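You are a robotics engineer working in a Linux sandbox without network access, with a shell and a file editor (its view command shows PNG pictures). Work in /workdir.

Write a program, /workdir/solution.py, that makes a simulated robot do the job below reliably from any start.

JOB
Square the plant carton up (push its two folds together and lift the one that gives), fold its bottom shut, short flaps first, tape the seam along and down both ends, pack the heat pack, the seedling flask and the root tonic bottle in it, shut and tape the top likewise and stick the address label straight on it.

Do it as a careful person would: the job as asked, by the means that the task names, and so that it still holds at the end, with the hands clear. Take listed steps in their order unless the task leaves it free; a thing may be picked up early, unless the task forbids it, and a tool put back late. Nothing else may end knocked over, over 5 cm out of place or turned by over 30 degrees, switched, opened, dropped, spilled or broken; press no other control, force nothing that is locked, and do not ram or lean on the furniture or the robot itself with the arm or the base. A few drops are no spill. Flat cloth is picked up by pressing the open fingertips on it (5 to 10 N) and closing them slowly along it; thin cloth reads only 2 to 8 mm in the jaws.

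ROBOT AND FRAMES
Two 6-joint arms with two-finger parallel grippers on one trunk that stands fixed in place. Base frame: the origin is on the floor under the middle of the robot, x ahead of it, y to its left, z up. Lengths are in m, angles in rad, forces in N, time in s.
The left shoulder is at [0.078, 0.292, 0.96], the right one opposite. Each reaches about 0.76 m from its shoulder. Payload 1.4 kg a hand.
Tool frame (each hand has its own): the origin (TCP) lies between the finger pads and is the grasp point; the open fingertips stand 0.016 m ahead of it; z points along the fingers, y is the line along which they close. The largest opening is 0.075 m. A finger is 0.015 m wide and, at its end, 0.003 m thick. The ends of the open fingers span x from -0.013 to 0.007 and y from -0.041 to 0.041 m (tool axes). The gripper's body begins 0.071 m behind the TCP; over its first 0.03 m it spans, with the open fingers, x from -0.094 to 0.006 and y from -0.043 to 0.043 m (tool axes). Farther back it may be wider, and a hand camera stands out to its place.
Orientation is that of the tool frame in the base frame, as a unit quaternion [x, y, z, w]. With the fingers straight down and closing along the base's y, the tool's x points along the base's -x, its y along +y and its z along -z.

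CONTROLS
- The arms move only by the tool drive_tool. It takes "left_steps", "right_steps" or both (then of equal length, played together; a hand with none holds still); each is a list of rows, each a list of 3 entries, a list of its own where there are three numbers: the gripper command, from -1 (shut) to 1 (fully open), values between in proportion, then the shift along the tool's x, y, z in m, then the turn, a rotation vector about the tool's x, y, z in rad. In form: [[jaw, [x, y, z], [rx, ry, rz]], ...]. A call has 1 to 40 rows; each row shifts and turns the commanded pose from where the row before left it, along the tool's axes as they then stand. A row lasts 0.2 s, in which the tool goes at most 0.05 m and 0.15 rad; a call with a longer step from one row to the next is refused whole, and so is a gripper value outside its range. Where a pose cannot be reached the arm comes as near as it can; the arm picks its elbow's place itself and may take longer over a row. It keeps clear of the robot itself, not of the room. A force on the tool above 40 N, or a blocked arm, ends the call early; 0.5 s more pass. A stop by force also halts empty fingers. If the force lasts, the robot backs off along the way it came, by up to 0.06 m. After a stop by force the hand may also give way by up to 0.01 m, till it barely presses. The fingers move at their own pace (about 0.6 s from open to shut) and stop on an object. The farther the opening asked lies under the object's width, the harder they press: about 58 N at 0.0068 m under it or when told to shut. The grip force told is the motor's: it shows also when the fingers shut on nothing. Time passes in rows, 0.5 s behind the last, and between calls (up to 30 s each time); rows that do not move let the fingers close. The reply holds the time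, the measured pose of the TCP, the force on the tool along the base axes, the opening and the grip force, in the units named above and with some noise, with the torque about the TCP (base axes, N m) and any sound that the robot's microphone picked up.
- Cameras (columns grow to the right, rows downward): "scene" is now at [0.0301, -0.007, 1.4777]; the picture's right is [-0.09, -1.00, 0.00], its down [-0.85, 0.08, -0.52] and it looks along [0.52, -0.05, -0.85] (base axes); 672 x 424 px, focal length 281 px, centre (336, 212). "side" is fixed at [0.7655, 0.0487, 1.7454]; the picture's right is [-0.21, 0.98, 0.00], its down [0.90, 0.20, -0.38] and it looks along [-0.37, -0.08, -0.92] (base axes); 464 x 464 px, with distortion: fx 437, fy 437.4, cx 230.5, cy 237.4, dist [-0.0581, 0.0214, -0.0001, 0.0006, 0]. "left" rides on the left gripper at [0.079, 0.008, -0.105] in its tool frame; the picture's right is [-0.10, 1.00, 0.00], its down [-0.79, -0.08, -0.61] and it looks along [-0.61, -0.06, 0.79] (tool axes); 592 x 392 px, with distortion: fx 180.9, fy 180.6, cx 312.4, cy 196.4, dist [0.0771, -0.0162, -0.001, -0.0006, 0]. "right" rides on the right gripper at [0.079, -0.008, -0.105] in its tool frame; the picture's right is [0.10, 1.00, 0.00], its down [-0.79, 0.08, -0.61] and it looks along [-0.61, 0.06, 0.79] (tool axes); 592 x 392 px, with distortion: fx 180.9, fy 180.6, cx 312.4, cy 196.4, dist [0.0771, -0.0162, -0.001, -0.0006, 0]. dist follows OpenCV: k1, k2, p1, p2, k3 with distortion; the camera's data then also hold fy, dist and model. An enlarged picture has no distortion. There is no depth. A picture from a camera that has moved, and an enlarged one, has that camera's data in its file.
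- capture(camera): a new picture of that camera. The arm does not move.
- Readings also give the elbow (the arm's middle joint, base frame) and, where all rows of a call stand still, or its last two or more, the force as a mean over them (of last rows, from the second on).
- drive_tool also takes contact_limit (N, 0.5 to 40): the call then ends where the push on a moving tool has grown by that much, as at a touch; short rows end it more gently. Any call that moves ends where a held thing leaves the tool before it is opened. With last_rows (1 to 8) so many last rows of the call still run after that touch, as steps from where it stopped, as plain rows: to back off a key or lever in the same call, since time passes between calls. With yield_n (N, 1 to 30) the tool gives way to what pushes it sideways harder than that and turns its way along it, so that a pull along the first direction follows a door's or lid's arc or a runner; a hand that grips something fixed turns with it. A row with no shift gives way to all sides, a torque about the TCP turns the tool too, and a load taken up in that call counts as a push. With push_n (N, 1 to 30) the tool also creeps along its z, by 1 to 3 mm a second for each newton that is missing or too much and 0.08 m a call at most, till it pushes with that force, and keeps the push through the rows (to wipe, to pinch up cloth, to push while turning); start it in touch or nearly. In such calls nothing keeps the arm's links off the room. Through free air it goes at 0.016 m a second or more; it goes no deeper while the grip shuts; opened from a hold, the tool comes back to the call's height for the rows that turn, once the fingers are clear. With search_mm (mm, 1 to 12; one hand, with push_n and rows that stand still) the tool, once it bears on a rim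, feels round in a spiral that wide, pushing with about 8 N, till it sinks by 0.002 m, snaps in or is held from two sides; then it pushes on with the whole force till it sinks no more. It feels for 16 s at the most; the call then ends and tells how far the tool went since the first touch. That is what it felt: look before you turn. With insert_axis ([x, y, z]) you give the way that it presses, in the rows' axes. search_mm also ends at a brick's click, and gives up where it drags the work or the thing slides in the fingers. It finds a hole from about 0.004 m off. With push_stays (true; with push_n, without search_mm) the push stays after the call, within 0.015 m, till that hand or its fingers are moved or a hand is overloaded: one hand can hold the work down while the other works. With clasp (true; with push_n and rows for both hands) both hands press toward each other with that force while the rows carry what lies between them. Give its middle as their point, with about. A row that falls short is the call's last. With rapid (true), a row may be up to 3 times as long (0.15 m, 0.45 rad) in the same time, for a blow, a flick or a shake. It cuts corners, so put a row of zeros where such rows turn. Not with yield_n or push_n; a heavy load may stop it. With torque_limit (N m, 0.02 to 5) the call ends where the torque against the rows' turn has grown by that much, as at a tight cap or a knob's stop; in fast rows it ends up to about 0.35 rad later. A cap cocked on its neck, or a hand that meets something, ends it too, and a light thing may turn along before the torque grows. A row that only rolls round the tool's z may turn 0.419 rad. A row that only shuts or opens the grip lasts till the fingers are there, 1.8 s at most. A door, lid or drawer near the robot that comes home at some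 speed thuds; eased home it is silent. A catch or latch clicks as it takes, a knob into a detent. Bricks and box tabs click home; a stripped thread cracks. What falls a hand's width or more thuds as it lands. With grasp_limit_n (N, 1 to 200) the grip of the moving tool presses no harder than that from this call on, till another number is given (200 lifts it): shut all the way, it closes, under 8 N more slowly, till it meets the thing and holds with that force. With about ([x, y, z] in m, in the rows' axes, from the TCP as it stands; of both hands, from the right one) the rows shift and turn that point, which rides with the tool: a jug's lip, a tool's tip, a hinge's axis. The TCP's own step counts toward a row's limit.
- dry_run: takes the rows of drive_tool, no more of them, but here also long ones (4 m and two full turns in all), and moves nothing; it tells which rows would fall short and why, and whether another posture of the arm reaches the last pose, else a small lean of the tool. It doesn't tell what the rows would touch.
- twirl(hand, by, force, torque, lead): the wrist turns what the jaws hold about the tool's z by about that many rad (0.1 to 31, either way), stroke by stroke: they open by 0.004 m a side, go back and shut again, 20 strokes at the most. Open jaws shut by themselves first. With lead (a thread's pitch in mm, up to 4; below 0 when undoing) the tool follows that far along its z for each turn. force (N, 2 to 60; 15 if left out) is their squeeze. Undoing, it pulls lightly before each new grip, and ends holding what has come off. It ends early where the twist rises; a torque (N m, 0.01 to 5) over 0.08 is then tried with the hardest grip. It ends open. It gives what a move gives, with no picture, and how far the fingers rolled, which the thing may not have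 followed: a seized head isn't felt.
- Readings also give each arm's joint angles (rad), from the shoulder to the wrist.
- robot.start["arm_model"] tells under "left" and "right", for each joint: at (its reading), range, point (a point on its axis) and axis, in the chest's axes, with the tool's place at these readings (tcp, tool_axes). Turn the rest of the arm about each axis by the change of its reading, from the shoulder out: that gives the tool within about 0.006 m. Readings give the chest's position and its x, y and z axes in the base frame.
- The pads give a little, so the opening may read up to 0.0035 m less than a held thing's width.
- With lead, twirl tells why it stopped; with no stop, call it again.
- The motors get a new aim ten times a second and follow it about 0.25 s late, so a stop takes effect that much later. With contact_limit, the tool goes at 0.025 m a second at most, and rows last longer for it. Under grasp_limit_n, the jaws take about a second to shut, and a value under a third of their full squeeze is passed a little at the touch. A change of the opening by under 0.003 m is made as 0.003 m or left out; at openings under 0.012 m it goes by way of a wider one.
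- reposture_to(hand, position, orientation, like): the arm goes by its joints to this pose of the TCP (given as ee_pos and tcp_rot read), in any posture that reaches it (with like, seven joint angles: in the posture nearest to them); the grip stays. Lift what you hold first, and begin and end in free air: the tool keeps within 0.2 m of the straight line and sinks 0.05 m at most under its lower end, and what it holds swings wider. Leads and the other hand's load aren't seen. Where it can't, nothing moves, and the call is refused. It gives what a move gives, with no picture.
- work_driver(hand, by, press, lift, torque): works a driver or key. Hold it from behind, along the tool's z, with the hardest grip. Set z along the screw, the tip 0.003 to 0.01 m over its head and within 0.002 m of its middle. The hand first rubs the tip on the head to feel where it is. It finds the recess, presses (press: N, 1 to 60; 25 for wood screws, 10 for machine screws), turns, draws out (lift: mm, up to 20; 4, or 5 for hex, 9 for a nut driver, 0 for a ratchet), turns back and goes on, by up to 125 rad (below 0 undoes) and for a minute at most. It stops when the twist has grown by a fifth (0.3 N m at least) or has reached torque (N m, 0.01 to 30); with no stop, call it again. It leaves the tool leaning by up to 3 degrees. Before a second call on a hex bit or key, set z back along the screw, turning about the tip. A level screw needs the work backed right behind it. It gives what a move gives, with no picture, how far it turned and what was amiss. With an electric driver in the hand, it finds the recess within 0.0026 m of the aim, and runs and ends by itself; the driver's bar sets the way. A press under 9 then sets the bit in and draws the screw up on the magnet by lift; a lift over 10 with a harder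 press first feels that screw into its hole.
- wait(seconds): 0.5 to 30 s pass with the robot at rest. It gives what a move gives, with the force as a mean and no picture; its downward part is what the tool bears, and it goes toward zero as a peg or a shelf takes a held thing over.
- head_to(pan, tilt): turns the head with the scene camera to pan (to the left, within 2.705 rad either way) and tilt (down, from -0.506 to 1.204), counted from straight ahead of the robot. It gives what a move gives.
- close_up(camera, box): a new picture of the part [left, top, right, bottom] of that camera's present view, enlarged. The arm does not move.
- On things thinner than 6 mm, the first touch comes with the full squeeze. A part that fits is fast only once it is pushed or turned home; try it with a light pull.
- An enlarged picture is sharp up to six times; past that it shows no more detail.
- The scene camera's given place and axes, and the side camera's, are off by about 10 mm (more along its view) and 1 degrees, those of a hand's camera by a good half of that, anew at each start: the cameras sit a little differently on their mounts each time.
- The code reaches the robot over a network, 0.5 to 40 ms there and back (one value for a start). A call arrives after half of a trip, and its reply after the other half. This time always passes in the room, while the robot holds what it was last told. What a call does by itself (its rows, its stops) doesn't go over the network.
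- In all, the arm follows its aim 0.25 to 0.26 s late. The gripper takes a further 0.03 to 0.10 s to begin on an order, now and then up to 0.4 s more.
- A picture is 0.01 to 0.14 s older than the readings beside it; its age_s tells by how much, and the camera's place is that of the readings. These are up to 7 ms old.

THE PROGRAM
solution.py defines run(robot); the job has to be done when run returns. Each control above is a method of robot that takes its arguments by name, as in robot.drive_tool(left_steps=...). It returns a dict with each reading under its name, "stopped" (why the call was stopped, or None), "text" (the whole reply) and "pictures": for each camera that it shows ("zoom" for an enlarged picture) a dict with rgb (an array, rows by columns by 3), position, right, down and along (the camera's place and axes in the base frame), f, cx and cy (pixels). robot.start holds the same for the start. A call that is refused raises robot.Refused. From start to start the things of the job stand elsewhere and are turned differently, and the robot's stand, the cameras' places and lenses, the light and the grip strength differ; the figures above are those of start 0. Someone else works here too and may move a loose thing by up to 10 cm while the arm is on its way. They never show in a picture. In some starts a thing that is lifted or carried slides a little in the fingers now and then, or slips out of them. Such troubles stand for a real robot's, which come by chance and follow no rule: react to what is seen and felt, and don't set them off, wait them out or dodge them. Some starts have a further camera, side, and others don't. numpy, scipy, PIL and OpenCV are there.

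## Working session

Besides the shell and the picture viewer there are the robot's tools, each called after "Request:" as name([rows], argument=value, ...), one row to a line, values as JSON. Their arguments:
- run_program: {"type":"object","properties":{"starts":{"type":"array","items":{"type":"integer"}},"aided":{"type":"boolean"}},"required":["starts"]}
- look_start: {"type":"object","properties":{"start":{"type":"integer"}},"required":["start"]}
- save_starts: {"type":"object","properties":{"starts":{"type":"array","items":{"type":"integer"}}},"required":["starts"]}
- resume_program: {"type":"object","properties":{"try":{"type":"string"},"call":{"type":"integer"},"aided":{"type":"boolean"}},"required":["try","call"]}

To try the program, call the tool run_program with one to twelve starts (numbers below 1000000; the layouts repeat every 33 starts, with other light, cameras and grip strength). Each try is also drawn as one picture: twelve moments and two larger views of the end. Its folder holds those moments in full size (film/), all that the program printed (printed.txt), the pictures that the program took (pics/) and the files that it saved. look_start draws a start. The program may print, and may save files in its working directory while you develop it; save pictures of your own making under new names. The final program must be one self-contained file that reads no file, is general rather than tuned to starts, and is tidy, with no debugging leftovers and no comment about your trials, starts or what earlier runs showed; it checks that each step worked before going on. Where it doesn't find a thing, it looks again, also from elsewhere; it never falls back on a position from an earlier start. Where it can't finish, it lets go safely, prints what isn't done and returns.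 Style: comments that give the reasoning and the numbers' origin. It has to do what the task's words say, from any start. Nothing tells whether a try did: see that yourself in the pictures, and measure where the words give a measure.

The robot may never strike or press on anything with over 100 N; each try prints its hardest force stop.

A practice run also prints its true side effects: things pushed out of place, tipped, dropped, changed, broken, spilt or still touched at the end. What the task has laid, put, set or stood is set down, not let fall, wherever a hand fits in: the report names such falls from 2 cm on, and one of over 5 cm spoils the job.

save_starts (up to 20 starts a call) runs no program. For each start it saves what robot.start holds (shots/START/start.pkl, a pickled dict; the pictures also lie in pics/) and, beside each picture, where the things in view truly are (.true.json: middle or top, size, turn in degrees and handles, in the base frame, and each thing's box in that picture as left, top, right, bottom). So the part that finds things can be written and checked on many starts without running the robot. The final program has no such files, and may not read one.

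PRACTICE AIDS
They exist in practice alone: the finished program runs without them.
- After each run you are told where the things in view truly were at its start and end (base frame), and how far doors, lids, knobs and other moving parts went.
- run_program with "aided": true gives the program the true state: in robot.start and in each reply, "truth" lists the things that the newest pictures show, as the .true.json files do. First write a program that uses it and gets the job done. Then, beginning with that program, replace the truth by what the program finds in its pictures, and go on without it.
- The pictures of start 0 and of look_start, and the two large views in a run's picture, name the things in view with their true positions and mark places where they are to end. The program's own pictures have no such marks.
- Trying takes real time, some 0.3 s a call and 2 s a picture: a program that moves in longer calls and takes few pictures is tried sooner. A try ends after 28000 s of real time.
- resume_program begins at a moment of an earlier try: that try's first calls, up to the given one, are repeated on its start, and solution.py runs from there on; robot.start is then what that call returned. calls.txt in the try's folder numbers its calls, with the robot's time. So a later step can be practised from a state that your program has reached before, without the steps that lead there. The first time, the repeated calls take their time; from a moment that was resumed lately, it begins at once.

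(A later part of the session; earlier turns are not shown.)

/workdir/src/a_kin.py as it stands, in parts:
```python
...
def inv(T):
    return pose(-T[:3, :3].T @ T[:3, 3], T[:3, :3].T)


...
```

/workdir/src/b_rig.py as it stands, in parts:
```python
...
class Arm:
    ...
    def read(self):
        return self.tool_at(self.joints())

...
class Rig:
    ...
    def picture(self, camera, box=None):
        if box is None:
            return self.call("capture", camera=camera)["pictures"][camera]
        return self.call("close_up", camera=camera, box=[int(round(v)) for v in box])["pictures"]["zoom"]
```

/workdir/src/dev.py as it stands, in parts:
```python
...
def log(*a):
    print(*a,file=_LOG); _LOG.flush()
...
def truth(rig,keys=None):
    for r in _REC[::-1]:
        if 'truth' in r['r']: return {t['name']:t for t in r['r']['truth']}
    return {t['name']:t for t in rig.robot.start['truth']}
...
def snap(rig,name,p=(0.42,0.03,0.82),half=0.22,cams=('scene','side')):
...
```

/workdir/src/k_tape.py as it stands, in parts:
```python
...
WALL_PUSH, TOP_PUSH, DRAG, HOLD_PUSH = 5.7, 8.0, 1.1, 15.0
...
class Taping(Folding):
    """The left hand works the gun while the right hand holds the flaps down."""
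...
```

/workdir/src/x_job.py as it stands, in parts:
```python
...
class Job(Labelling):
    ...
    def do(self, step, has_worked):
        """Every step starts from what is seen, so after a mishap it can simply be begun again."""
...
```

```bash
cd /workdir && cat exp/all.py && cat md && grep -n "grip\|rips\|steer" runs/175_start355/log.txt | sed -n 1,80p | cut -c1-200
```

```text
def main(w):
    global DEBUG
    DEBUG=lambda tag: (snap(w.rig,tag,(0.46,0.15,0.8),0.3,('scene',)),tt(w)) if tag=='mishap' else tgun(w) if tag=='grip' else tt(w) if tag in('hooked','pinned','bent') else (snap(w.rig,tag,w.rig.left.aim[:3,3],0.1,('scene',)),tt(w)) if tag in('nudge','nudged') else (snap(w.rig,tag,w.rig.right.aim[:3,3],0.1,('scene','right')),tt(w)) if tag=='hover' else None
    if not hasattr(w,'next'):
        w.prepare();w.next=0;tt(w);ckpt(w,'0')
    steps=w.steps()
    while w.next<min(len(steps),LAST):
        log('=====',w.next,steps[w.next][0],'cpu %.0f'%_time.process_time())
        try: w.do(*steps[w.next][1:]);w.next+=1
        finally: snap(w.rig,'step%d'%w.next,(0.46,0.12,0.8),0.27,('scene',));tt(w)
        ckpt(w,str(w.next))
def tgun(w):
    if not aided(w): return
    t=truth(w.rig).get('green tape gun')
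    log('   G',t and {k:t[k] for k in t if k in('centre','handles','yaw','tilt')},'tool',w.rig.left.read()[:3,3])
LAST=99
#!/bin/bash
# ./md RUN START CKPT COUNT "tag tag" ["FOCUS,SPAN,CAMS"] : dev build that runs COUNT steps from a checkpoint with snapshots
cp exp/deb.py /tmp/deb.py
echo "COUNT=$4;TAGS='$5 mishap'.split()" >> /tmp/deb.py
[ -n "$6" ] && echo "FOCUS,SPAN,CAMS=$6" >> /tmp/deb.py
./mk /tmp/deb.py $1 $3 $2
183:[370] grip [-0.0054 -0.     -0.0022] roller [0.0051 0.     0.0081] share 0.28
185:[374] steer [-0.1255 -0.05    0.1396  0.      0.    ] [-0.1256 -0.0002 -0.0475] None 0
186:[375] steer [-0.1255 -0.05    0.1396  2.      0.    ] [-0.12    0.0006 -0.047 ] None 0
187:[376] steer [-0.12   -0.05    0.1396  4.      0.    ] [-0.1179  0.0001 -0.0474] rip 1
188:[377] steer [-0.12   -0.05    0.1396  5.7     0.55  ] [-0.1166 -0.     -0.047 ] None 1
189:[378] steer [-0.12   -0.036   0.1396  5.7     1.1   ] [-0.1163 -0.0006 -0.03  ] rip 2
190:[379] steer [-0.12   -0.027   0.1396  5.7     1.1   ] [-0.1158 -0.0015 -0.0221] None 2
191:[380] steer [-0.12   -0.013   0.1396  5.7     1.1   ] [-0.1155 -0.0004 -0.0101] rip 3
192:[381] steer [-0.12   -0.0054  0.1396  2.      1.1   ] [-0.1114 -0.0015  0.0041] None 3
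193:[382] steer [-0.1114 -0.0014  0.1396  2.      1.1   ] [-0.0961 -0.0006  0.0102] None 3
194:[383] steer [-0.0894 -0.0014  0.1396  0.55    1.1   ] [-0.0807 -0.0018  0.0099] None 3
195:[384] steer [-0.0894  0.012   0.1396  0.55   -1.5   ] [-0.0844  0.0064  0.0095] None 3
196:[385] steer [-0.0894  0.012   0.1396  0.55   -4.    ] [-0.0857  0.005   0.0082] rip 4
197:[386] steer [-0.0894  0.012   0.1396  0.55   -8.    ] [-0.0857  0.0005  0.0062] None 4
198:[387] steer [-0.0584  0.012   0.1396  0.55   -8.    ] [-0.0622 -0.0016  0.0056] rip 5
199:[387] rips near end 5
200:[391] steer [-0.0376  0.012  -0.0698  0.55   -8.    ] [-0.0386 -0.0018  0.0055] None 0
201:[392] steer [-0.0062  0.012  -0.2793  0.55   -8.    ] [-0.0083 -0.0001  0.0052] rip 1
202:[393] steer [ 0.0252  0.012  -0.4887  0.55   -8.    ] [0.0245 0.0009 0.0047] rip 2
203:[394] steer [ 0.0566  0.012  -0.6981  0.55   -8.    ] [0.0527 0.0012 0.0041] None 2
204:[395] steer [ 0.088   0.012  -0.9076  0.55   -8.    ] [ 0.085  -0.0002  0.0045] rip 3
205:[395] rips top 3
223:[438] grip [-0.0062  0.     -0.0017] roller [0.0052 0.     0.0164] share 0.26
225:[441] steer [-0.1255 -0.05    0.1396  0.      0.    ] [-0.1264 -0.0007 -0.0501] None 0
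226:[442] steer [-0.1255 -0.05    0.1396  2.      0.    ] [-0.1183  0.0015 -0.0503] None 0
227:[443] steer [-0.1183 -0.05    0.1396  4.      0.    ] [-0.1166  0.0002 -0.0515] None 0
228:[444] steer [-0.1183 -0.05    0.1396  5.7     0.55  ] [-0.1153  0.0002 -0.051 ] None 0
229:[445] steer [-0.1183 -0.036   0.1396  5.7     1.1   ] [-0.115  -0.0011 -0.0333] None 0
230:[446] steer [-0.1183 -0.0237  0.1396  5.7     1.1   ] [-0.1148 -0.0013 -0.0226] None 0
231:[447] steer [-0.1183 -0.0091  0.1396  5.7     1.1   ] [-0.1144 -0.0011 -0.0088] None 0
232:[448] steer [-0.1183 -0.0042  0.1396  2.      1.1   ] [-0.1104 -0.002   0.0034] None 0
233:[449] steer [-0.1104 -0.0002  0.1396  2.      1.1   ] [-0.0957 -0.0001  0.0099] None 0
234:[450] steer [-0.0884 -0.0002  0.1396  0.55    1.1   ] [-0.0812 -0.0025  0.0094] None 0
235:[451] steer [-0.0884  0.012   0.1396  0.55   -1.5   ] [-0.0837  0.0057  0.009 ] None 0
236:[452] steer [-0.0884  0.012   0.1396  0.55   -4.    ] [-0.083   0.0035  0.0074] rip 1
237:[453] steer [-0.0884  0.012   0.1396  0.55   -8.    ] [-0.0829 -0.0002  0.0059] None 1
238:[454] steer [-0.0574  0.012   0.1396  0.55   -8.    ] [-0.059  -0.0005  0.0057] None 1
239:[454] rips near end 1
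257:[504] grip [-0.0054  0.     -0.0006] roller [0.005  0.     0.0093] share 0.26
259:[509] steer [-0.1255 -0.05    0.1396  0.      0.    ] [-0.1263  0.0005 -0.0512] None 0
260:[510] steer [-0.1255 -0.05    0.1396  2.      0.    ] [-0.1193  0.0015 -0.0504] None 0
261:[511] steer [-0.1193 -0.05    0.1396  4.      0.    ] [-0.1174  0.0007 -0.0508] None 0
262:[512] steer [-0.1193 -0.05    0.1396  5.7     0.55  ] [-0.1162 -0.0009 -0.0503] rip 1
263:[513] steer [-0.1193 -0.036   0.1396  5.7     1.1   ] [-0.116  -0.0018 -0.0329] rip 2
264:[514] steer [-0.1193 -0.0241  0.1396  5.7     1.1   ] [-0.1155 -0.0021 -0.0219] rip 3
265:[515] steer [-0.1193 -0.0102  0.1396  5.7     1.1   ] [-0.1151 -0.0016 -0.0066] None 3
266:[516] steer [-0.1193 -0.0058  0.1396  2.      1.1   ] [-0.1142 -0.0025  0.0011] None 3
267:[517] steer [-0.1142 -0.0018  0.1396  2.      1.1   ] [-0.1031 -0.0018  0.0091] None 3
268:[518] steer [-0.0922 -0.0018  0.1396  0.55    1.1   ] [-0.0849 -0.0009  0.0094] None 3
269:[519] steer [-0.0922  0.012   0.1396  0.55   -1.5   ] [-0.0879  0.0067  0.0091] None 3
270:[520] steer [-0.0922  0.012   0.1396  0.55   -4.    ] [-0.0891  0.0036  0.0079] rip 4
271:[521] steer [-0.0922  0.012   0.1396  0.55   -8.    ] [-0.0896  0.0031  0.0065] None 4
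272:[522] steer [-0.0612  0.012   0.1396  0.55   -8.    ] [-0.0622 -0.0028  0.0058] rip 5
273:[522] rips near end 5
274:[526] steer [-0.0374  0.012  -0.0698  0.55   -8.    ] [-0.037  -0.0014  0.0053] None 0
275:[527] steer [-0.006   0.012  -0.2793  0.55   -8.    ] [-0.0089 -0.0003  0.0048] None 0
276:[528] steer [ 0.0254  0.012  -0.4887  0.55   -8.    ] [0.022  0.0008 0.0045] snap 0
277:[529] steer [ 0.0568  0.012  -0.6981  0.55   -8.    ] [0.0557 0.0011 0.004 ] None 0
278:[530] steer [ 0.0882  0.012  -0.9076  0.55   -8.    ] [0.0871 0.0002 0.0038] None 0
279:[530] rips top 0
297:[575] grip [-0.0068 -0.     -0.0025] roller [0.0065 0.     0.009 ] share 0.24
299:[580] steer [-0.1255 -0.05    0.1396  0.      0.    ] [-0.1286 -0.001  -0.0495] None 0
300:[581] steer [-0.1255 -0.05    0.1396  2.      0.    ] [-0.1205  0.0021 -0.0483] None 0
301:[582] steer [-0.1205 -0.05    0.1396  4.      0.    ] [-0.1183  0.0006 -0.0493] None 0
302:[583] steer [-0.1205 -0.05    0.1396  5.7     0.55  ] [-0.1169  0.0006 -0.0486] rip 1
303:[584] steer [-0.1205 -0.036   0.1396  5.7     1.1   ] [-0.1163 -0.0023 -0.0333] rip 2
304:[585] steer [-0.1205 -0.0237  0.1396  5.7     1.1   ] [-0.1159 -0.0018 -0.0207] rip 3
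305:[586] steer [-0.1205 -0.011   0.1396  5.7     1.1   ] [-0.1158 -0.0019 -0.009 ] None 3
306:[587] steer [-0.1205 -0.005   0.1396  2.      1.1   ] [-0.1123 -0.0003  0.004 ] None 3
307:[588] steer [-0.1123 -0.001   0.1396  2.      1.1   ] [-0.0988 -0.0011  0.0104] None 3
308:[589] steer [-0.0903 -0.001   0.1396  0.55    1.1   ] [-0.0839 -0.0034  0.0101] None 3
309:[590] steer [-0.0903  0.012   0.1396  0.55   -1.5   ] [-0.0864  0.0057  0.0095] None 3
310:[591] steer [-0.0903  0.012   0.1396  0.55   -4.    ] [-0.0871  0.0039  0.0083] rip 4
311:[592] steer [-0.0903  0.012   0.1396  0.55   -8.    ] [-0.0853  0.0016  0.0068] None 4
312:[593] steer [-0.0593  0.012   0.1396  0.55   -8.    ] [-0.0627 -0.0027  0.006 ] rip 5
313:[593] rips near end 5
314:[597] steer [-0.0378  0.012  -0.0698  0.55   -8.    ] [-0.037  -0.0006  0.0058] rip 1
315:[598] steer [-0.0064  0.012  -0.2793  0.55   -8.    ] [-0.0083 -0.0006  0.0054] rip, rip 3
316:[599] steer [ 0.025   0.012  -0.4887  0.55   -8.    ] [0.024  0.0008 0.0053] rip 4
317:[600] steer [ 0.0564  0.012  -0.6981  0.55   -8.    ] [0.0529 0.0026 0.0044] rip 5
```

```bash
cd /workdir && ./mont 3 420 runs/175_start34[4578]/far.png runs/175_start35[02]/far.png; ls runs/175_*/far.png
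```

```text
runs/175_start344/far.png
runs/175_start345/far.png
runs/175_start347/far.png
runs/175_start348/far.png
runs/175_start349/far.png
runs/175_start350/far.png
runs/175_start352/far.png
runs/175_start353/far.png
runs/175_start354/far.png
```

View /tmp/a.png

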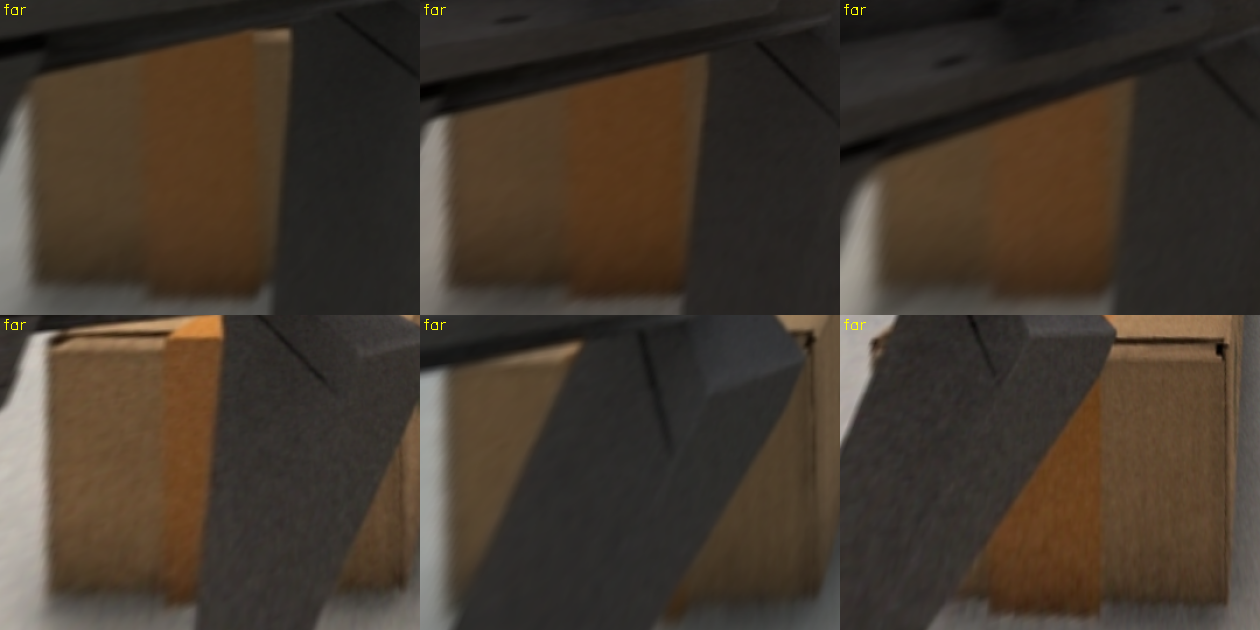

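```bash
cd /workdir && cat exp/deb.py; cat exp/allf.py | tail -30; grep -n "grip \[\|rips\|mishap\|Mishap" runs/175_start355/log.txt | cut -c1-160
```

```text
def main(w):
    global DEBUG
    DEBUG=lambda tag: (snap(w.rig,tag,FOCUS,SPAN,CAMS),st(tag),tt(w)) if tag in TAGS else None
    steps=w.steps();last=w.next+COUNT
    while w.next<min(len(steps),last):
        log('=====',w.next,steps[w.next][0],'cpu %.0f'%_time.process_time())
        try: w.do(*steps[w.next][1:]);w.next+=1
        finally: snap(w.rig,'step%d'%w.next,(0.46,0.12,0.8),0.27,('scene',));tt(w)
        ckpt(w,str(w.next))
FOCUS,SPAN,CAMS=(0.5,0.03,0.85),0.22,('scene',)
            sc=-d@n
            if d@a<0.7 or d@f>0.93 or sc<=best[0] or arm.margin(T)<0.08 or w.gap(arm,T,())<0.025: continue
            best=(sc,arm,T)
    return best,P
def far_look(w):
    try:
        (sc,arm,T),P=far_pose(w)
        w.travel(arm,T);v=w.eyes.look(arm.hand);S=seam_frame(w.carton)
        ys,zs=np.meshgrid(np.linspace(-0.09,0.09,360),np.linspace(0.01,-0.125,270))
        G=apply(S,np.stack([np.full(ys.size,END),ys.ravel(),zs.ravel()],1)).reshape(270,360,3)
        cv2.imwrite('far.png',np.clip(v.sample(v.rgb.astype(np.float32),G),0,255).astype(np.uint8)[:,:,::-1])
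        w.park(arm)
    except Exception as e: log('far look',repr(e))
def main(w):
    global DEBUG
    DEBUG=lambda tag: (snap(w.rig,tag,(0.46,0.15,0.8),0.3,('scene',)),tt(w)) if tag=='mishap' else tgun(w) if tag=='grip' else tt(w) if tag in('hooked','pinned','bent') else (snap(w.rig,tag,w.rig.left.aim[:3,3],0.1,('scene',)),tt(w)) if tag in('nudge','nudged') else (snap(w.rig,tag,w.rig.right.aim[:3,3],0.1,('scene','right')),tt(w)) if tag=='hover' else None
    if not hasattr(w,'next'):
        w.prepare();w.next=0;tt(w);ckpt(w,'0')
    steps=w.steps()
    while w.next<min(len(steps),LAST):
        log('=====',w.next,steps[w.next][0],'cpu %.0f'%_time.process_time())
        try: w.do(*steps[w.next][1:]);w.next+=1
        finally: snap(w.rig,'step%d'%w.next,(0.46,0.12,0.8),0.27,('scene',));tt(w)
        ckpt(w,str(w.next))
    far_look(w)
def tgun(w):
    if not aided(w): return
    t=truth(w.rig).get('green tape gun')
    log('   G',t and {k:t[k] for k in t if k in('centre','handles','yaw','tilt')},'tool',w.rig.left.read()[:3,3])
LAST=99
183:[370] grip [-0.0054 -0.     -0.0022] roller [0.0051 0.     0.0081] share 0.28
199:[387] rips near end 5
205:[395] rips top 3
223:[438] grip [-0.0062  0.     -0.0017] roller [0.0052 0.     0.0164] share 0.26
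239:[454] rips near end 1
257:[504] grip [-0.0054  0.     -0.0006] roller [0.005  0.     0.0093] share 0.26
273:[522] rips near end 5
279:[530] rips top 0
297:[575] grip [-0.0068 -0.     -0.0025] roller [0.0065 0.     0.009 ] share 0.24
313:[593] rips near end 5
319:[601] rips top 6
332:[619] rips far end 0
349:[670] grip [-0.0064 -0.     -0.0026] roller [0.0052 0.     0.0188] share 0.24
365:[688] rips near end 1
382:[740] grip [-0.0048  0.     -0.0013] roller [0.0044 0.     0.0106] share 0.27
398:[758] rips near end 4
404:[766] rips top 4
421:[808] grip [-0.0039  0.     -0.0011] roller [ 0.0032 -0.      0.0136] share 0.24
438:[827] rips near end 1
448:    raise mishap
461:    raise Mishap("the tape did not take on the " + stretch)
462:<run_path>.Mishap: the tape did not take on the near end
```

```bash
cd /workdir && cat src/dev.py | sed -n 1,121p; cat mk
```

```text
import pickle, sys, time as _time
np.set_printoptions(precision=4,suppress=True,linewidth=170)
_LOG=open('log.txt','w')
_REC=[]
_N0=0
_STATE=None
def ncall(): return _N0+len(_REC)
def log(*a):
    print(*a,file=_LOG); _LOG.flush()
_call=Rig.call
def _c(self,name,**args):
    r=_call(self,name,**args)
    _REC.append(dict(n=ncall()+1,name=name,args=args,aim={a.hand:a.aim for a in self.arms},told={a.hand:a.told for a in self.arms},r={k:v for k,v in r.items() if k!='pictures'},last={k:v for k,v in self.reply.items() if k not in('pictures','arm_model','truth','text')},
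        pics={c:{a:b for a,b in p.items() if a!='rgb'} for c,p in r['pictures'].items()}))
    if r['stopped'] or 'out of reach' in r['text']:
        log('  !! call',ncall(),name,r['stopped'],[l for l in r['text'].split('\n') if 'reach' in l])
    return r
Rig.call=_c
def st(tag,*arms,C=None,at=None):
    for a in arms or _W.rig.arms:
        M=a.read();p=apply(M,a.push_at if at is None else at)
        log('[%d]'%ncall(),tag,a.hand[0],'tip',(p if C is None else apply(inv(C),p)).round(4),'m-a',((M[:3,3]-a.aim[:3,3])*1000).round(0),'a%.1f'%math.degrees(apart(M,a.aim)[1]),'F',a.force(),'op %.4f'%a.opening())
def truth(rig,keys=None):
    for r in _REC[::-1]:
        if 'truth' in r['r']: return {t['name']:t for t in r['r']['truth']}
    return {t['name']:t for t in rig.robot.start['truth']}
def tr(rig,tag=''):
    t=truth(rig)
    c=t.get('plant carton',{})
    log('   T',tag,c.get('centre'),c.get('yaw'),c.get('tilt'),{''.join(x[0] for x in k.split()[2:]).replace('bbf','Kb').replace('btf','Kt').replace('fbf','Fb').replace('ftf','Ft').replace('lbf','Lb').replace('ltf','Lt').replace('rbf','Rb').replace('rtf','Rt'):v['now'] for k,v in sorted(t.items()) if 'now' in v and 'plant carton' in k})
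def dump():
    pickle.dump(_REC,open('rec.pkl','wb'))
def zoom_at(rig,cam,p,half,name=None):
    if cam not in _W.eyes.wide: _W.eyes.wide[cam]=View(rig.picture(cam))
    v=_W.eyes.wide[cam] if cam=='side' else _W.eyes.lens(cam)
    u=v.project(np.array(p));r=v.f[0]*half/apply(inv(v.T),p)[2];rx=r*v.size[0]/v.size[1]
    pic=rig.picture(cam,[max(0,u[0]-rx),max(0,u[1]-r),min(v.size[0],u[0]+rx),min(v.size[1],u[1]+r)])
    if name: cv2.imwrite(name+'.png',pic['rgb'][:,:,::-1])
    return pic
def snap(rig,name,p=(0.42,0.03,0.82),half=0.22,cams=('scene','side')):
    ims=[]
    for cam in cams:
        try:
            if cam in HANDS: im=rig.picture(cam)['rgb']
            else: im=zoom_at(rig,cam,p,half)['rgb']
        except Exception as e:
            log('snap',cam,e); continue
        ims.append(cv2.resize(im,(im.shape[1]*424//im.shape[0],424),interpolation=cv2.INTER_AREA))
    im=np.hstack(ims)[:,:,::-1].copy()
    cv2.putText(im,name+' [%d]'%ncall(),(5,18),0,0.6,(0,255,255),2)
    cv2.imwrite('s_%03d_%s.png'%(ncall(),name),im)
def note(*a): log('[%d]'%ncall(),*a)
_FT=find_thing;_NV=[0]
def find_thing(view,name,region,is_down=False):
    r=_FT(view,name,region,is_down)
    if (r[1]<0.75 or view.f[0]<200 or has_fallen(r[0])) and _NV[0]<40:
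        _NV[0]+=1;t=truth(_W.rig) if aided(_W) else {}
        pickle.dump((view.__dict__,name,region,r,_W.places.get(name),t),open('v_%03d_%s.pkl'%(ncall(),name[:4]),'wb'))
    return r
class W: pass
import io
class _P(pickle.Pickler):
    def persistent_id(self,o):
        if o is _W.rig.robot: return 'robot'
        if isinstance(o,type) and globals().get(o.__name__) is o and o.__name__ in _OWN: return 'c:'+o.__name__
        if isinstance(o,np.ndarray) and o.ndim==3 and o.dtype==np.uint8: return 'img'
def _load(b,robot):
    class U(pickle.Unpickler):
        def persistent_load(self,k): return robot if k=='robot' else None if k=='img' else globals()[k[2:]]
    return U(io.BytesIO(b)).load()
def ckpt(w,name):
    reply=w.rig.reply;w.rig.reply={k:v for k,v in reply.items() if k not in('pictures','arm_model','truth','text')}
    f=io.BytesIO();_P(f,4).dump(w.__dict__);w.rig.reply=reply
    pickle.dump((ncall(),f.getvalue()),open('ck_%s.pkl'%name,'wb'))
    log('CKPT',name,ncall())
_OWN=('Carton','Thing','Room','Rig','Arm','Eyes','View','Job')
def run(robot):
    global _N0
    w=Job.__new__(Job) if 'Job' in globals() else W()
    if _STATE:
        w.lost=None;w.put_at={};Arm.is_stiff=False;Arm.sag=0.0;Rig.sounds=""
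        _N0,b=pickle.loads(_STATE);w.__dict__.update(_load(b,robot))
        if 'left_ee_pos' in robot.start: w.rig.reply=robot.start
    elif 'Job' in globals(): w.__init__(robot)
    else:
        w.rig=Rig(robot); w.eyes=Eyes(w.rig)
    global _W; _W=w
    try: main(w)
    except Exception:
        import traceback; log(traceback.format_exc()); print('EXC',traceback.format_exc().strip().split(chr(10))[-1][:100])
    finally: dump()
_NAMES={'heat pack':'heat pack','seedling flask':'flask','root tonic bottle':'bottle','address label':'label','green tape gun':'gun'}
def aided(w): return 'truth' in w.rig.robot.start or any('truth' in r['r'] for r in _REC)
def tt(w):
    if not aided(w): return
    t=truth(w.rig);tr(w.rig)
    log('   I',' '.join('%s %s y%.0f t%.0f;'%(n,np.round(t[k]['handles'][0] if n=='gun' else t[k]['centre'],3).tolist(),t[k]['yaw'],t[k].get('tilt',0)) for k,n in _NAMES.items() if k in t))
Failed=Mishap
from scipy.optimize import least_squares
def joints_of(hand, reading):
    s, r = SIDE[hand], reading
    return vec(-s * r[0], r[1], r[3], r[4], s * (r[5] - math.pi / 2), -s * r[6])


def reading_of(hand, q):
    s = SIDE[hand]
    return [float(v) for v in (-s * q[0], q[1], 0.0, q[2], q[3], s * q[4] + math.pi / 2, -s * q[5])]


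def on_plane(self, pixels, z):
    d = self.rays(pixels)
    return self.T[:3, 3] + d * ((z - self.T[2, 3]) / d[..., 2:])
View.on_plane=on_plane
def rays(self, pixels):
    n = (np.asarray(pixels, float) - self.c) / self.f
    if self.dist is not None:
        n = cv2.undistortPoints(n.reshape(-1, 1, 2), np.eye(3), self.dist).reshape(n.shape)
    return np.concatenate([n, np.ones_like(n[..., :1])], -1) @ self.T[:3, :3].T

View.rays=rays
#!/usr/bin/env python3
# usage: mk exp/file.py [RUN ckpt]  -> dev solution.py (optionally with the state of a checkpoint)
import sys,glob,pickle,os
os.chdir('/workdir')
s=''.join(open(f).read() for f in sorted(glob.glob('src/[a-y]_*.py')))+open('src/dev.py').read()
if len(sys.argv)>2:
    d=glob.glob('runs/%03d_start%s'%(int(sys.argv[2]),sys.argv[4] if len(sys.argv)>4 else '*'))[0];b=open(d+'/ck_%s.pkl'%sys.argv[3],'rb').read()
    s+='_STATE=%r\n'%b; print('resume try',d,'call',pickle.loads(b)[0])
s+=open(sys.argv[1]).read()
compile(s,'solution.py','exec');open('solution.py','w').write(s)
```

```bash
cd /workdir && cat > exp/tg.py <<'EOF'
def tgun(w,tag):
    w.rig.picture('scene')
    t=truth(w.rig);g=t.get('green tape gun');c=t.get('plant carton')
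    log('   G',tag,g and {k:g[k] for k in g if k in('centre','handles','yaw','tilt')},'tool',w.rig.left.read()[:3,3],'carton',c and (c['centre'],c['yaw'],c.get('tilt')))
    G=w.rig.left.read()@inv(w.taken[1]);log('   believed handle',G[:3,3],'axis',G[:3,2],'x',G[:3,0],'seam',w.seam[:3,3],w.seam[:3,0])
_st=Taping.steer;_k=[0]
def _s(self,x,z,lean,along,up,step=0.005):
    r=_st(self,x,z,lean,along,up,step)
    if (along==0 and up==0 and x<0) or (along==WALL_PUSH and up==DRAG/2) or (up==-TOP_PUSH and (abs(x-0.025)<0.016 or -0.07<x<-0.05)): tgun(self,'steer')
    return r
Taping.steer=_s
def main(w):
    global DEBUG
    def D(tag):
        if tag=='grip': snap(w.rig,tag,None,None,('left',));tgun(w,'grip')
        if tag=='mishap':
            snap(w.rig,tag,(0.46,0.15,0.8),0.3,('scene',));_k[0]+=1
            if _k[0]>=3: raise RuntimeError('enough')
    DEBUG=D
    steps=w.steps()
    w.do(*steps[w.next][1:])
EOF
./mk exp/tg.py 175 7 355
```

```text
resume try runs/175_start355 call 341
```

Request:
resume_program(try="runs/175_start355", call=341, aided=true)

```text
start 355: the program ran to its end; ended at 774 s after 175 calls; force stops 0; side effects: none; picture: runs/176_start355/film.png
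truly, at the start (base frame, m): plant carton middle [0.423, -0.013, 0.742], turned -99.0 degrees; heat pack middle [0.469, 0.209, 0.751], turned 2.0 degrees; plant carton inside top [0.374, -0.005, 0.818], turned -99.0 degrees; seedling flask middle [0.316, 0.219, 0.779], turned 47.0 degrees; root tonic bottle middle [0.596, 0.102, 0.781], turned 114.0 degrees; address label middle [0.391, -0.371, 0.815], turned -112.0 degrees; plant carton back bottom flap middle [0.307, -0.146, 0.751], turned to 0.0 degrees (shut 90.0, open 0.0); plant carton back wall middle [0.399, -0.161, 0.751], turned to 178.0 degrees (shut 90.0, open 0.0); plant carton front bottom flap middle [0.331, 0.002, 0.742], turned to 0.0 degrees (shut 90.0, open 0.0); plant carton left bottom flap middle [0.34, 0.036, 0.748], turned to 0.0 degrees (shut 90.0, open 0.0); plant carton back top flap middle [0.492, -0.176, 0.751], turned to 0.0 degrees (shut 90.0, open 0.0); plant carton left wall middle [0.429, 0.022, 0.748], turned to 2.0 degrees (shut 90.0, open 0.0); label feeder middle [0.415, -0.381, 0.777], turned -112.0 degrees; plant carton front top flap middle [0.516, -0.028, 0.742], turned to 0.0 degrees (shut 90.0, open 0.0); plant carton left top flap middle [0.518, 0.007, 0.748], turned to 0.0 degrees (shut 90.0, open 0.0); green tape gun middle [0.534, 0.327, 0.769], turned 1.0 degrees
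truly, at the end (base frame, m): plant carton middle [0.387, 0.115, 0.871], turned -152.0 degrees; heat pack middle [0.548, 0.328, 0.751], turned 1.0 degrees; plant carton inside top [0.424, 0.048, 0.921], turned -152.0 degrees; seedling flask middle [0.333, 0.328, 0.779], turned 56.0 degrees; root tonic bottle middle [0.453, 0.325, 0.781], turned 135.0 degrees; address label middle [0.391, -0.371, 0.815], turned -112.0 degrees; green tape gun middle [0.265, 0.575, 0.769], turned -26.0 degrees; label feeder middle [0.415, -0.381, 0.777], turned -112.0 degrees; pot deck middle [0.468, -0.645, 0.754], turned -2.0 degrees; folded green t-shirt middle [0.605, 0.611, 0.769], turned -89.0 degrees; parts block middle [0.358, -0.87, 0.748], turned -90.0 degrees; folded green t-shirt middle [0.613, 0.602, 0.749], turned -91.0 degrees
truly, parts that move: plant carton back bottom flap turns from 90 (shut) to 0 (open) degrees: 0 at the start, -20.1 to 90.5 on the way, 90.5 at the end; plant carton back wall turns from 90 (shut) to 0 (open) degrees: 178 at the start, 45 to 178 on the way, 90.1 at the end; plant carton front bottom flap turns from 90 (shut) to 0 (open) degrees: 0 at the start, -1.1 to 90.5 on the way, 90.5 at the end; plant carton left bottom flap turns from 90 (shut) to 0 (open) degrees: 0 at the start, 0 to 154.3 on the way, 93.1 at the end; plant carton back top flap turns from 90 (shut) to 0 (open) degrees: 0 at the start, 0 to 3.4 on the way, 0.2 at the end; plant carton left wall turns from 90 (shut) to 0 (open) degrees: 2 at the start, 2 to 135 on the way, 89.9 at the end; plant carton front top flap turns from 90 (shut) to 0 (open) degrees: 0 at the start, -2.3 to 1.4 on the way, 0 at the end; plant carton left top flap turns from 90 (shut) to 0 (open) degrees: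 0 at the start, 0 to 0 on the way, 0 at the end
```

```bash
cd /workdir && grep -n "G \|believed\|grip \[\|rips\|Mishap\|mishap" runs/176_start355/log.txt | cut -c1-290
```

```text
15:[374] grip [-0.006   0.     -0.0029] roller [ 0.0056 -0.      0.0106] share 0.26
16:   G grip {'centre': [0.215, -0.02, 1.002], 'yaw': 29.0, 'tilt': 90, 'handles': [[0.217, -0.019, 1.097]]} tool [ 0.2324 -0.0231  1.0615] carton ([0.389, 0.112, 0.871], -151.0, 90)
17:   believed handle [ 0.226  -0.0232  1.1012] axis [-0.4799  0.8769  0.0255] x [ 0.1118  0.09   -0.9896] seam [0.4294 0.0425 0.9283] [ 0.8764  0.4815 -0.    ]
20:   G steer {'centre': [0.252, -0.055, 1.014], 'yaw': 7.0, 'tilt': 93, 'handles': [[0.253, -0.049, 1.109]]} tool [ 0.2692 -0.0539  1.0746] carton ([0.389, 0.112, 0.871], -151.0, 90)
21:   believed handle [ 0.2618 -0.0501  1.1082] axis [-0.487   0.8734 -0.0014] x [ 0.1203  0.0655 -0.9906] seam [0.4294 0.0425 0.9283] [ 0.8764  0.4815 -0.    ]
25:   G steer {'centre': [0.256, -0.053, 1.017], 'yaw': 3.0, 'tilt': 94, 'handles': [[0.256, -0.046, 1.112]]} tool [ 0.275  -0.0494  1.0772] carton ([0.389, 0.112, 0.871], -151.0, 90)
26:   believed handle [ 0.2672 -0.0455  1.1107] axis [-0.4846  0.8747 -0.008 ] x [ 0.1326  0.0645 -0.9891] seam [0.4294 0.0425 0.9283] [ 0.8764  0.4815 -0.    ]
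37:   G steer {'centre': [0.309, -0.026, 1.074], 'yaw': 5.0, 'tilt': 93, 'handles': [[0.31, -0.019, 1.169]]} tool [ 0.3271 -0.0243  1.13  ] carton ([0.389, 0.112, 0.871], -151.0, 90)
38:   believed handle [ 0.32   -0.0207  1.1637] axis [-0.4782  0.8782  0.0083] x [ 0.1133  0.071  -0.991 ] seam [0.4294 0.0425 0.9283] [ 0.8764  0.4815 -0.    ]
39:[396] rips near end 5
43:   G steer {'centre': [0.466, 0.06, 1.089], 'yaw': -145.0, 'tilt': 93, 'handles': [[0.516, 0.093, 1.163]]} tool [0.5119 0.079  1.1267] carton ([0.388, 0.113, 0.871], -151.0, 90)
44:   believed handle [0.5228 0.0924 1.1567] axis [-0.4805  0.8769  0.0098] x [-0.4171 -0.2187 -0.8821] seam [0.4294 0.0425 0.9283] [ 0.8764  0.4815 -0.    ]
47:[405] rips top 5
65:[446] grip [-0.0028  0.     -0.0054] roller [ 0.0028 -0.      0.0048] share 0.24
66:   G grip {'centre': [0.212, -0.015, 1.003], 'yaw': 29.0, 'tilt': 90, 'handles': [[0.214, -0.015, 1.098]]} tool [ 0.23   -0.0176  1.0602] carton ([0.388, 0.114, 0.871], -151.0, 90)
67:   believed handle [ 0.2235 -0.0178  1.0999] axis [-0.4704  0.8821  0.0267] x [ 0.115   0.0912 -0.9892] seam [0.4281 0.0437 0.9283] [ 0.8858  0.464  -0.    ]
70:   G steer {'centre': [0.25, -0.049, 1.015], 'yaw': 19.0, 'tilt': 91, 'handles': [[0.252, -0.046, 1.11]]} tool [ 0.2675 -0.0509  1.0721] carton ([0.388, 0.114, 0.871], -151.0, 90)
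71:   believed handle [ 0.259  -0.0454  1.1089] axis [-0.4593  0.8883  0.0007] x [ 0.1198  0.0627 -0.9908] seam [0.4281 0.0437 0.9283] [ 0.8858  0.464  -0.    ]
75:   G steer {'centre': [0.254, -0.048, 1.016], 'yaw': 17.0, 'tilt': 91, 'handles': [[0.256, -0.044, 1.111]]} tool [ 0.2746 -0.0468  1.0736] carton ([0.389, 0.114, 0.871], -151.0, 90)
76:   believed handle [ 0.2657 -0.0413  1.1103] axis [-0.4661  0.8847 -0.0061] x [ 0.1299  0.0617 -0.9896] seam [0.4281 0.0437 0.9283] [ 0.8858  0.464  -0.    ]
87:   G steer {'centre': [0.308, -0.023, 1.073], 'yaw': 22.0, 'tilt': 91, 'handles': [[0.311, -0.02, 1.168]]} tool [ 0.327  -0.0239  1.1265] carton ([0.389, 0.114, 0.871], -151.0, 90)
88:   believed handle [ 0.3188 -0.0188  1.1634] axis [-0.4601  0.8878  0.0134] x [ 0.1132  0.0736 -0.9908] seam [0.4281 0.0437 0.9283] [ 0.8858  0.464  -0.    ]
89:[468] rips near end 6
93:   G steer {'centre': [0.463, 0.061, 1.089], 'yaw': -151.0, 'tilt': 91, 'handles': [[0.516, 0.09, 1.162]]} tool [0.5096 0.0765 1.1234] carton ([0.389, 0.114, 0.871], -151.0, 90)
94:   believed handle [0.5214 0.0922 1.1561] axis [-0.4616  0.8871  0.0103] x [-0.4278 -0.2124 -0.8786] seam [0.4281 0.0437 0.9283] [ 0.8858  0.464  -0.    ]
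97:[477] rips top 6
110:[495] rips far end 3
```

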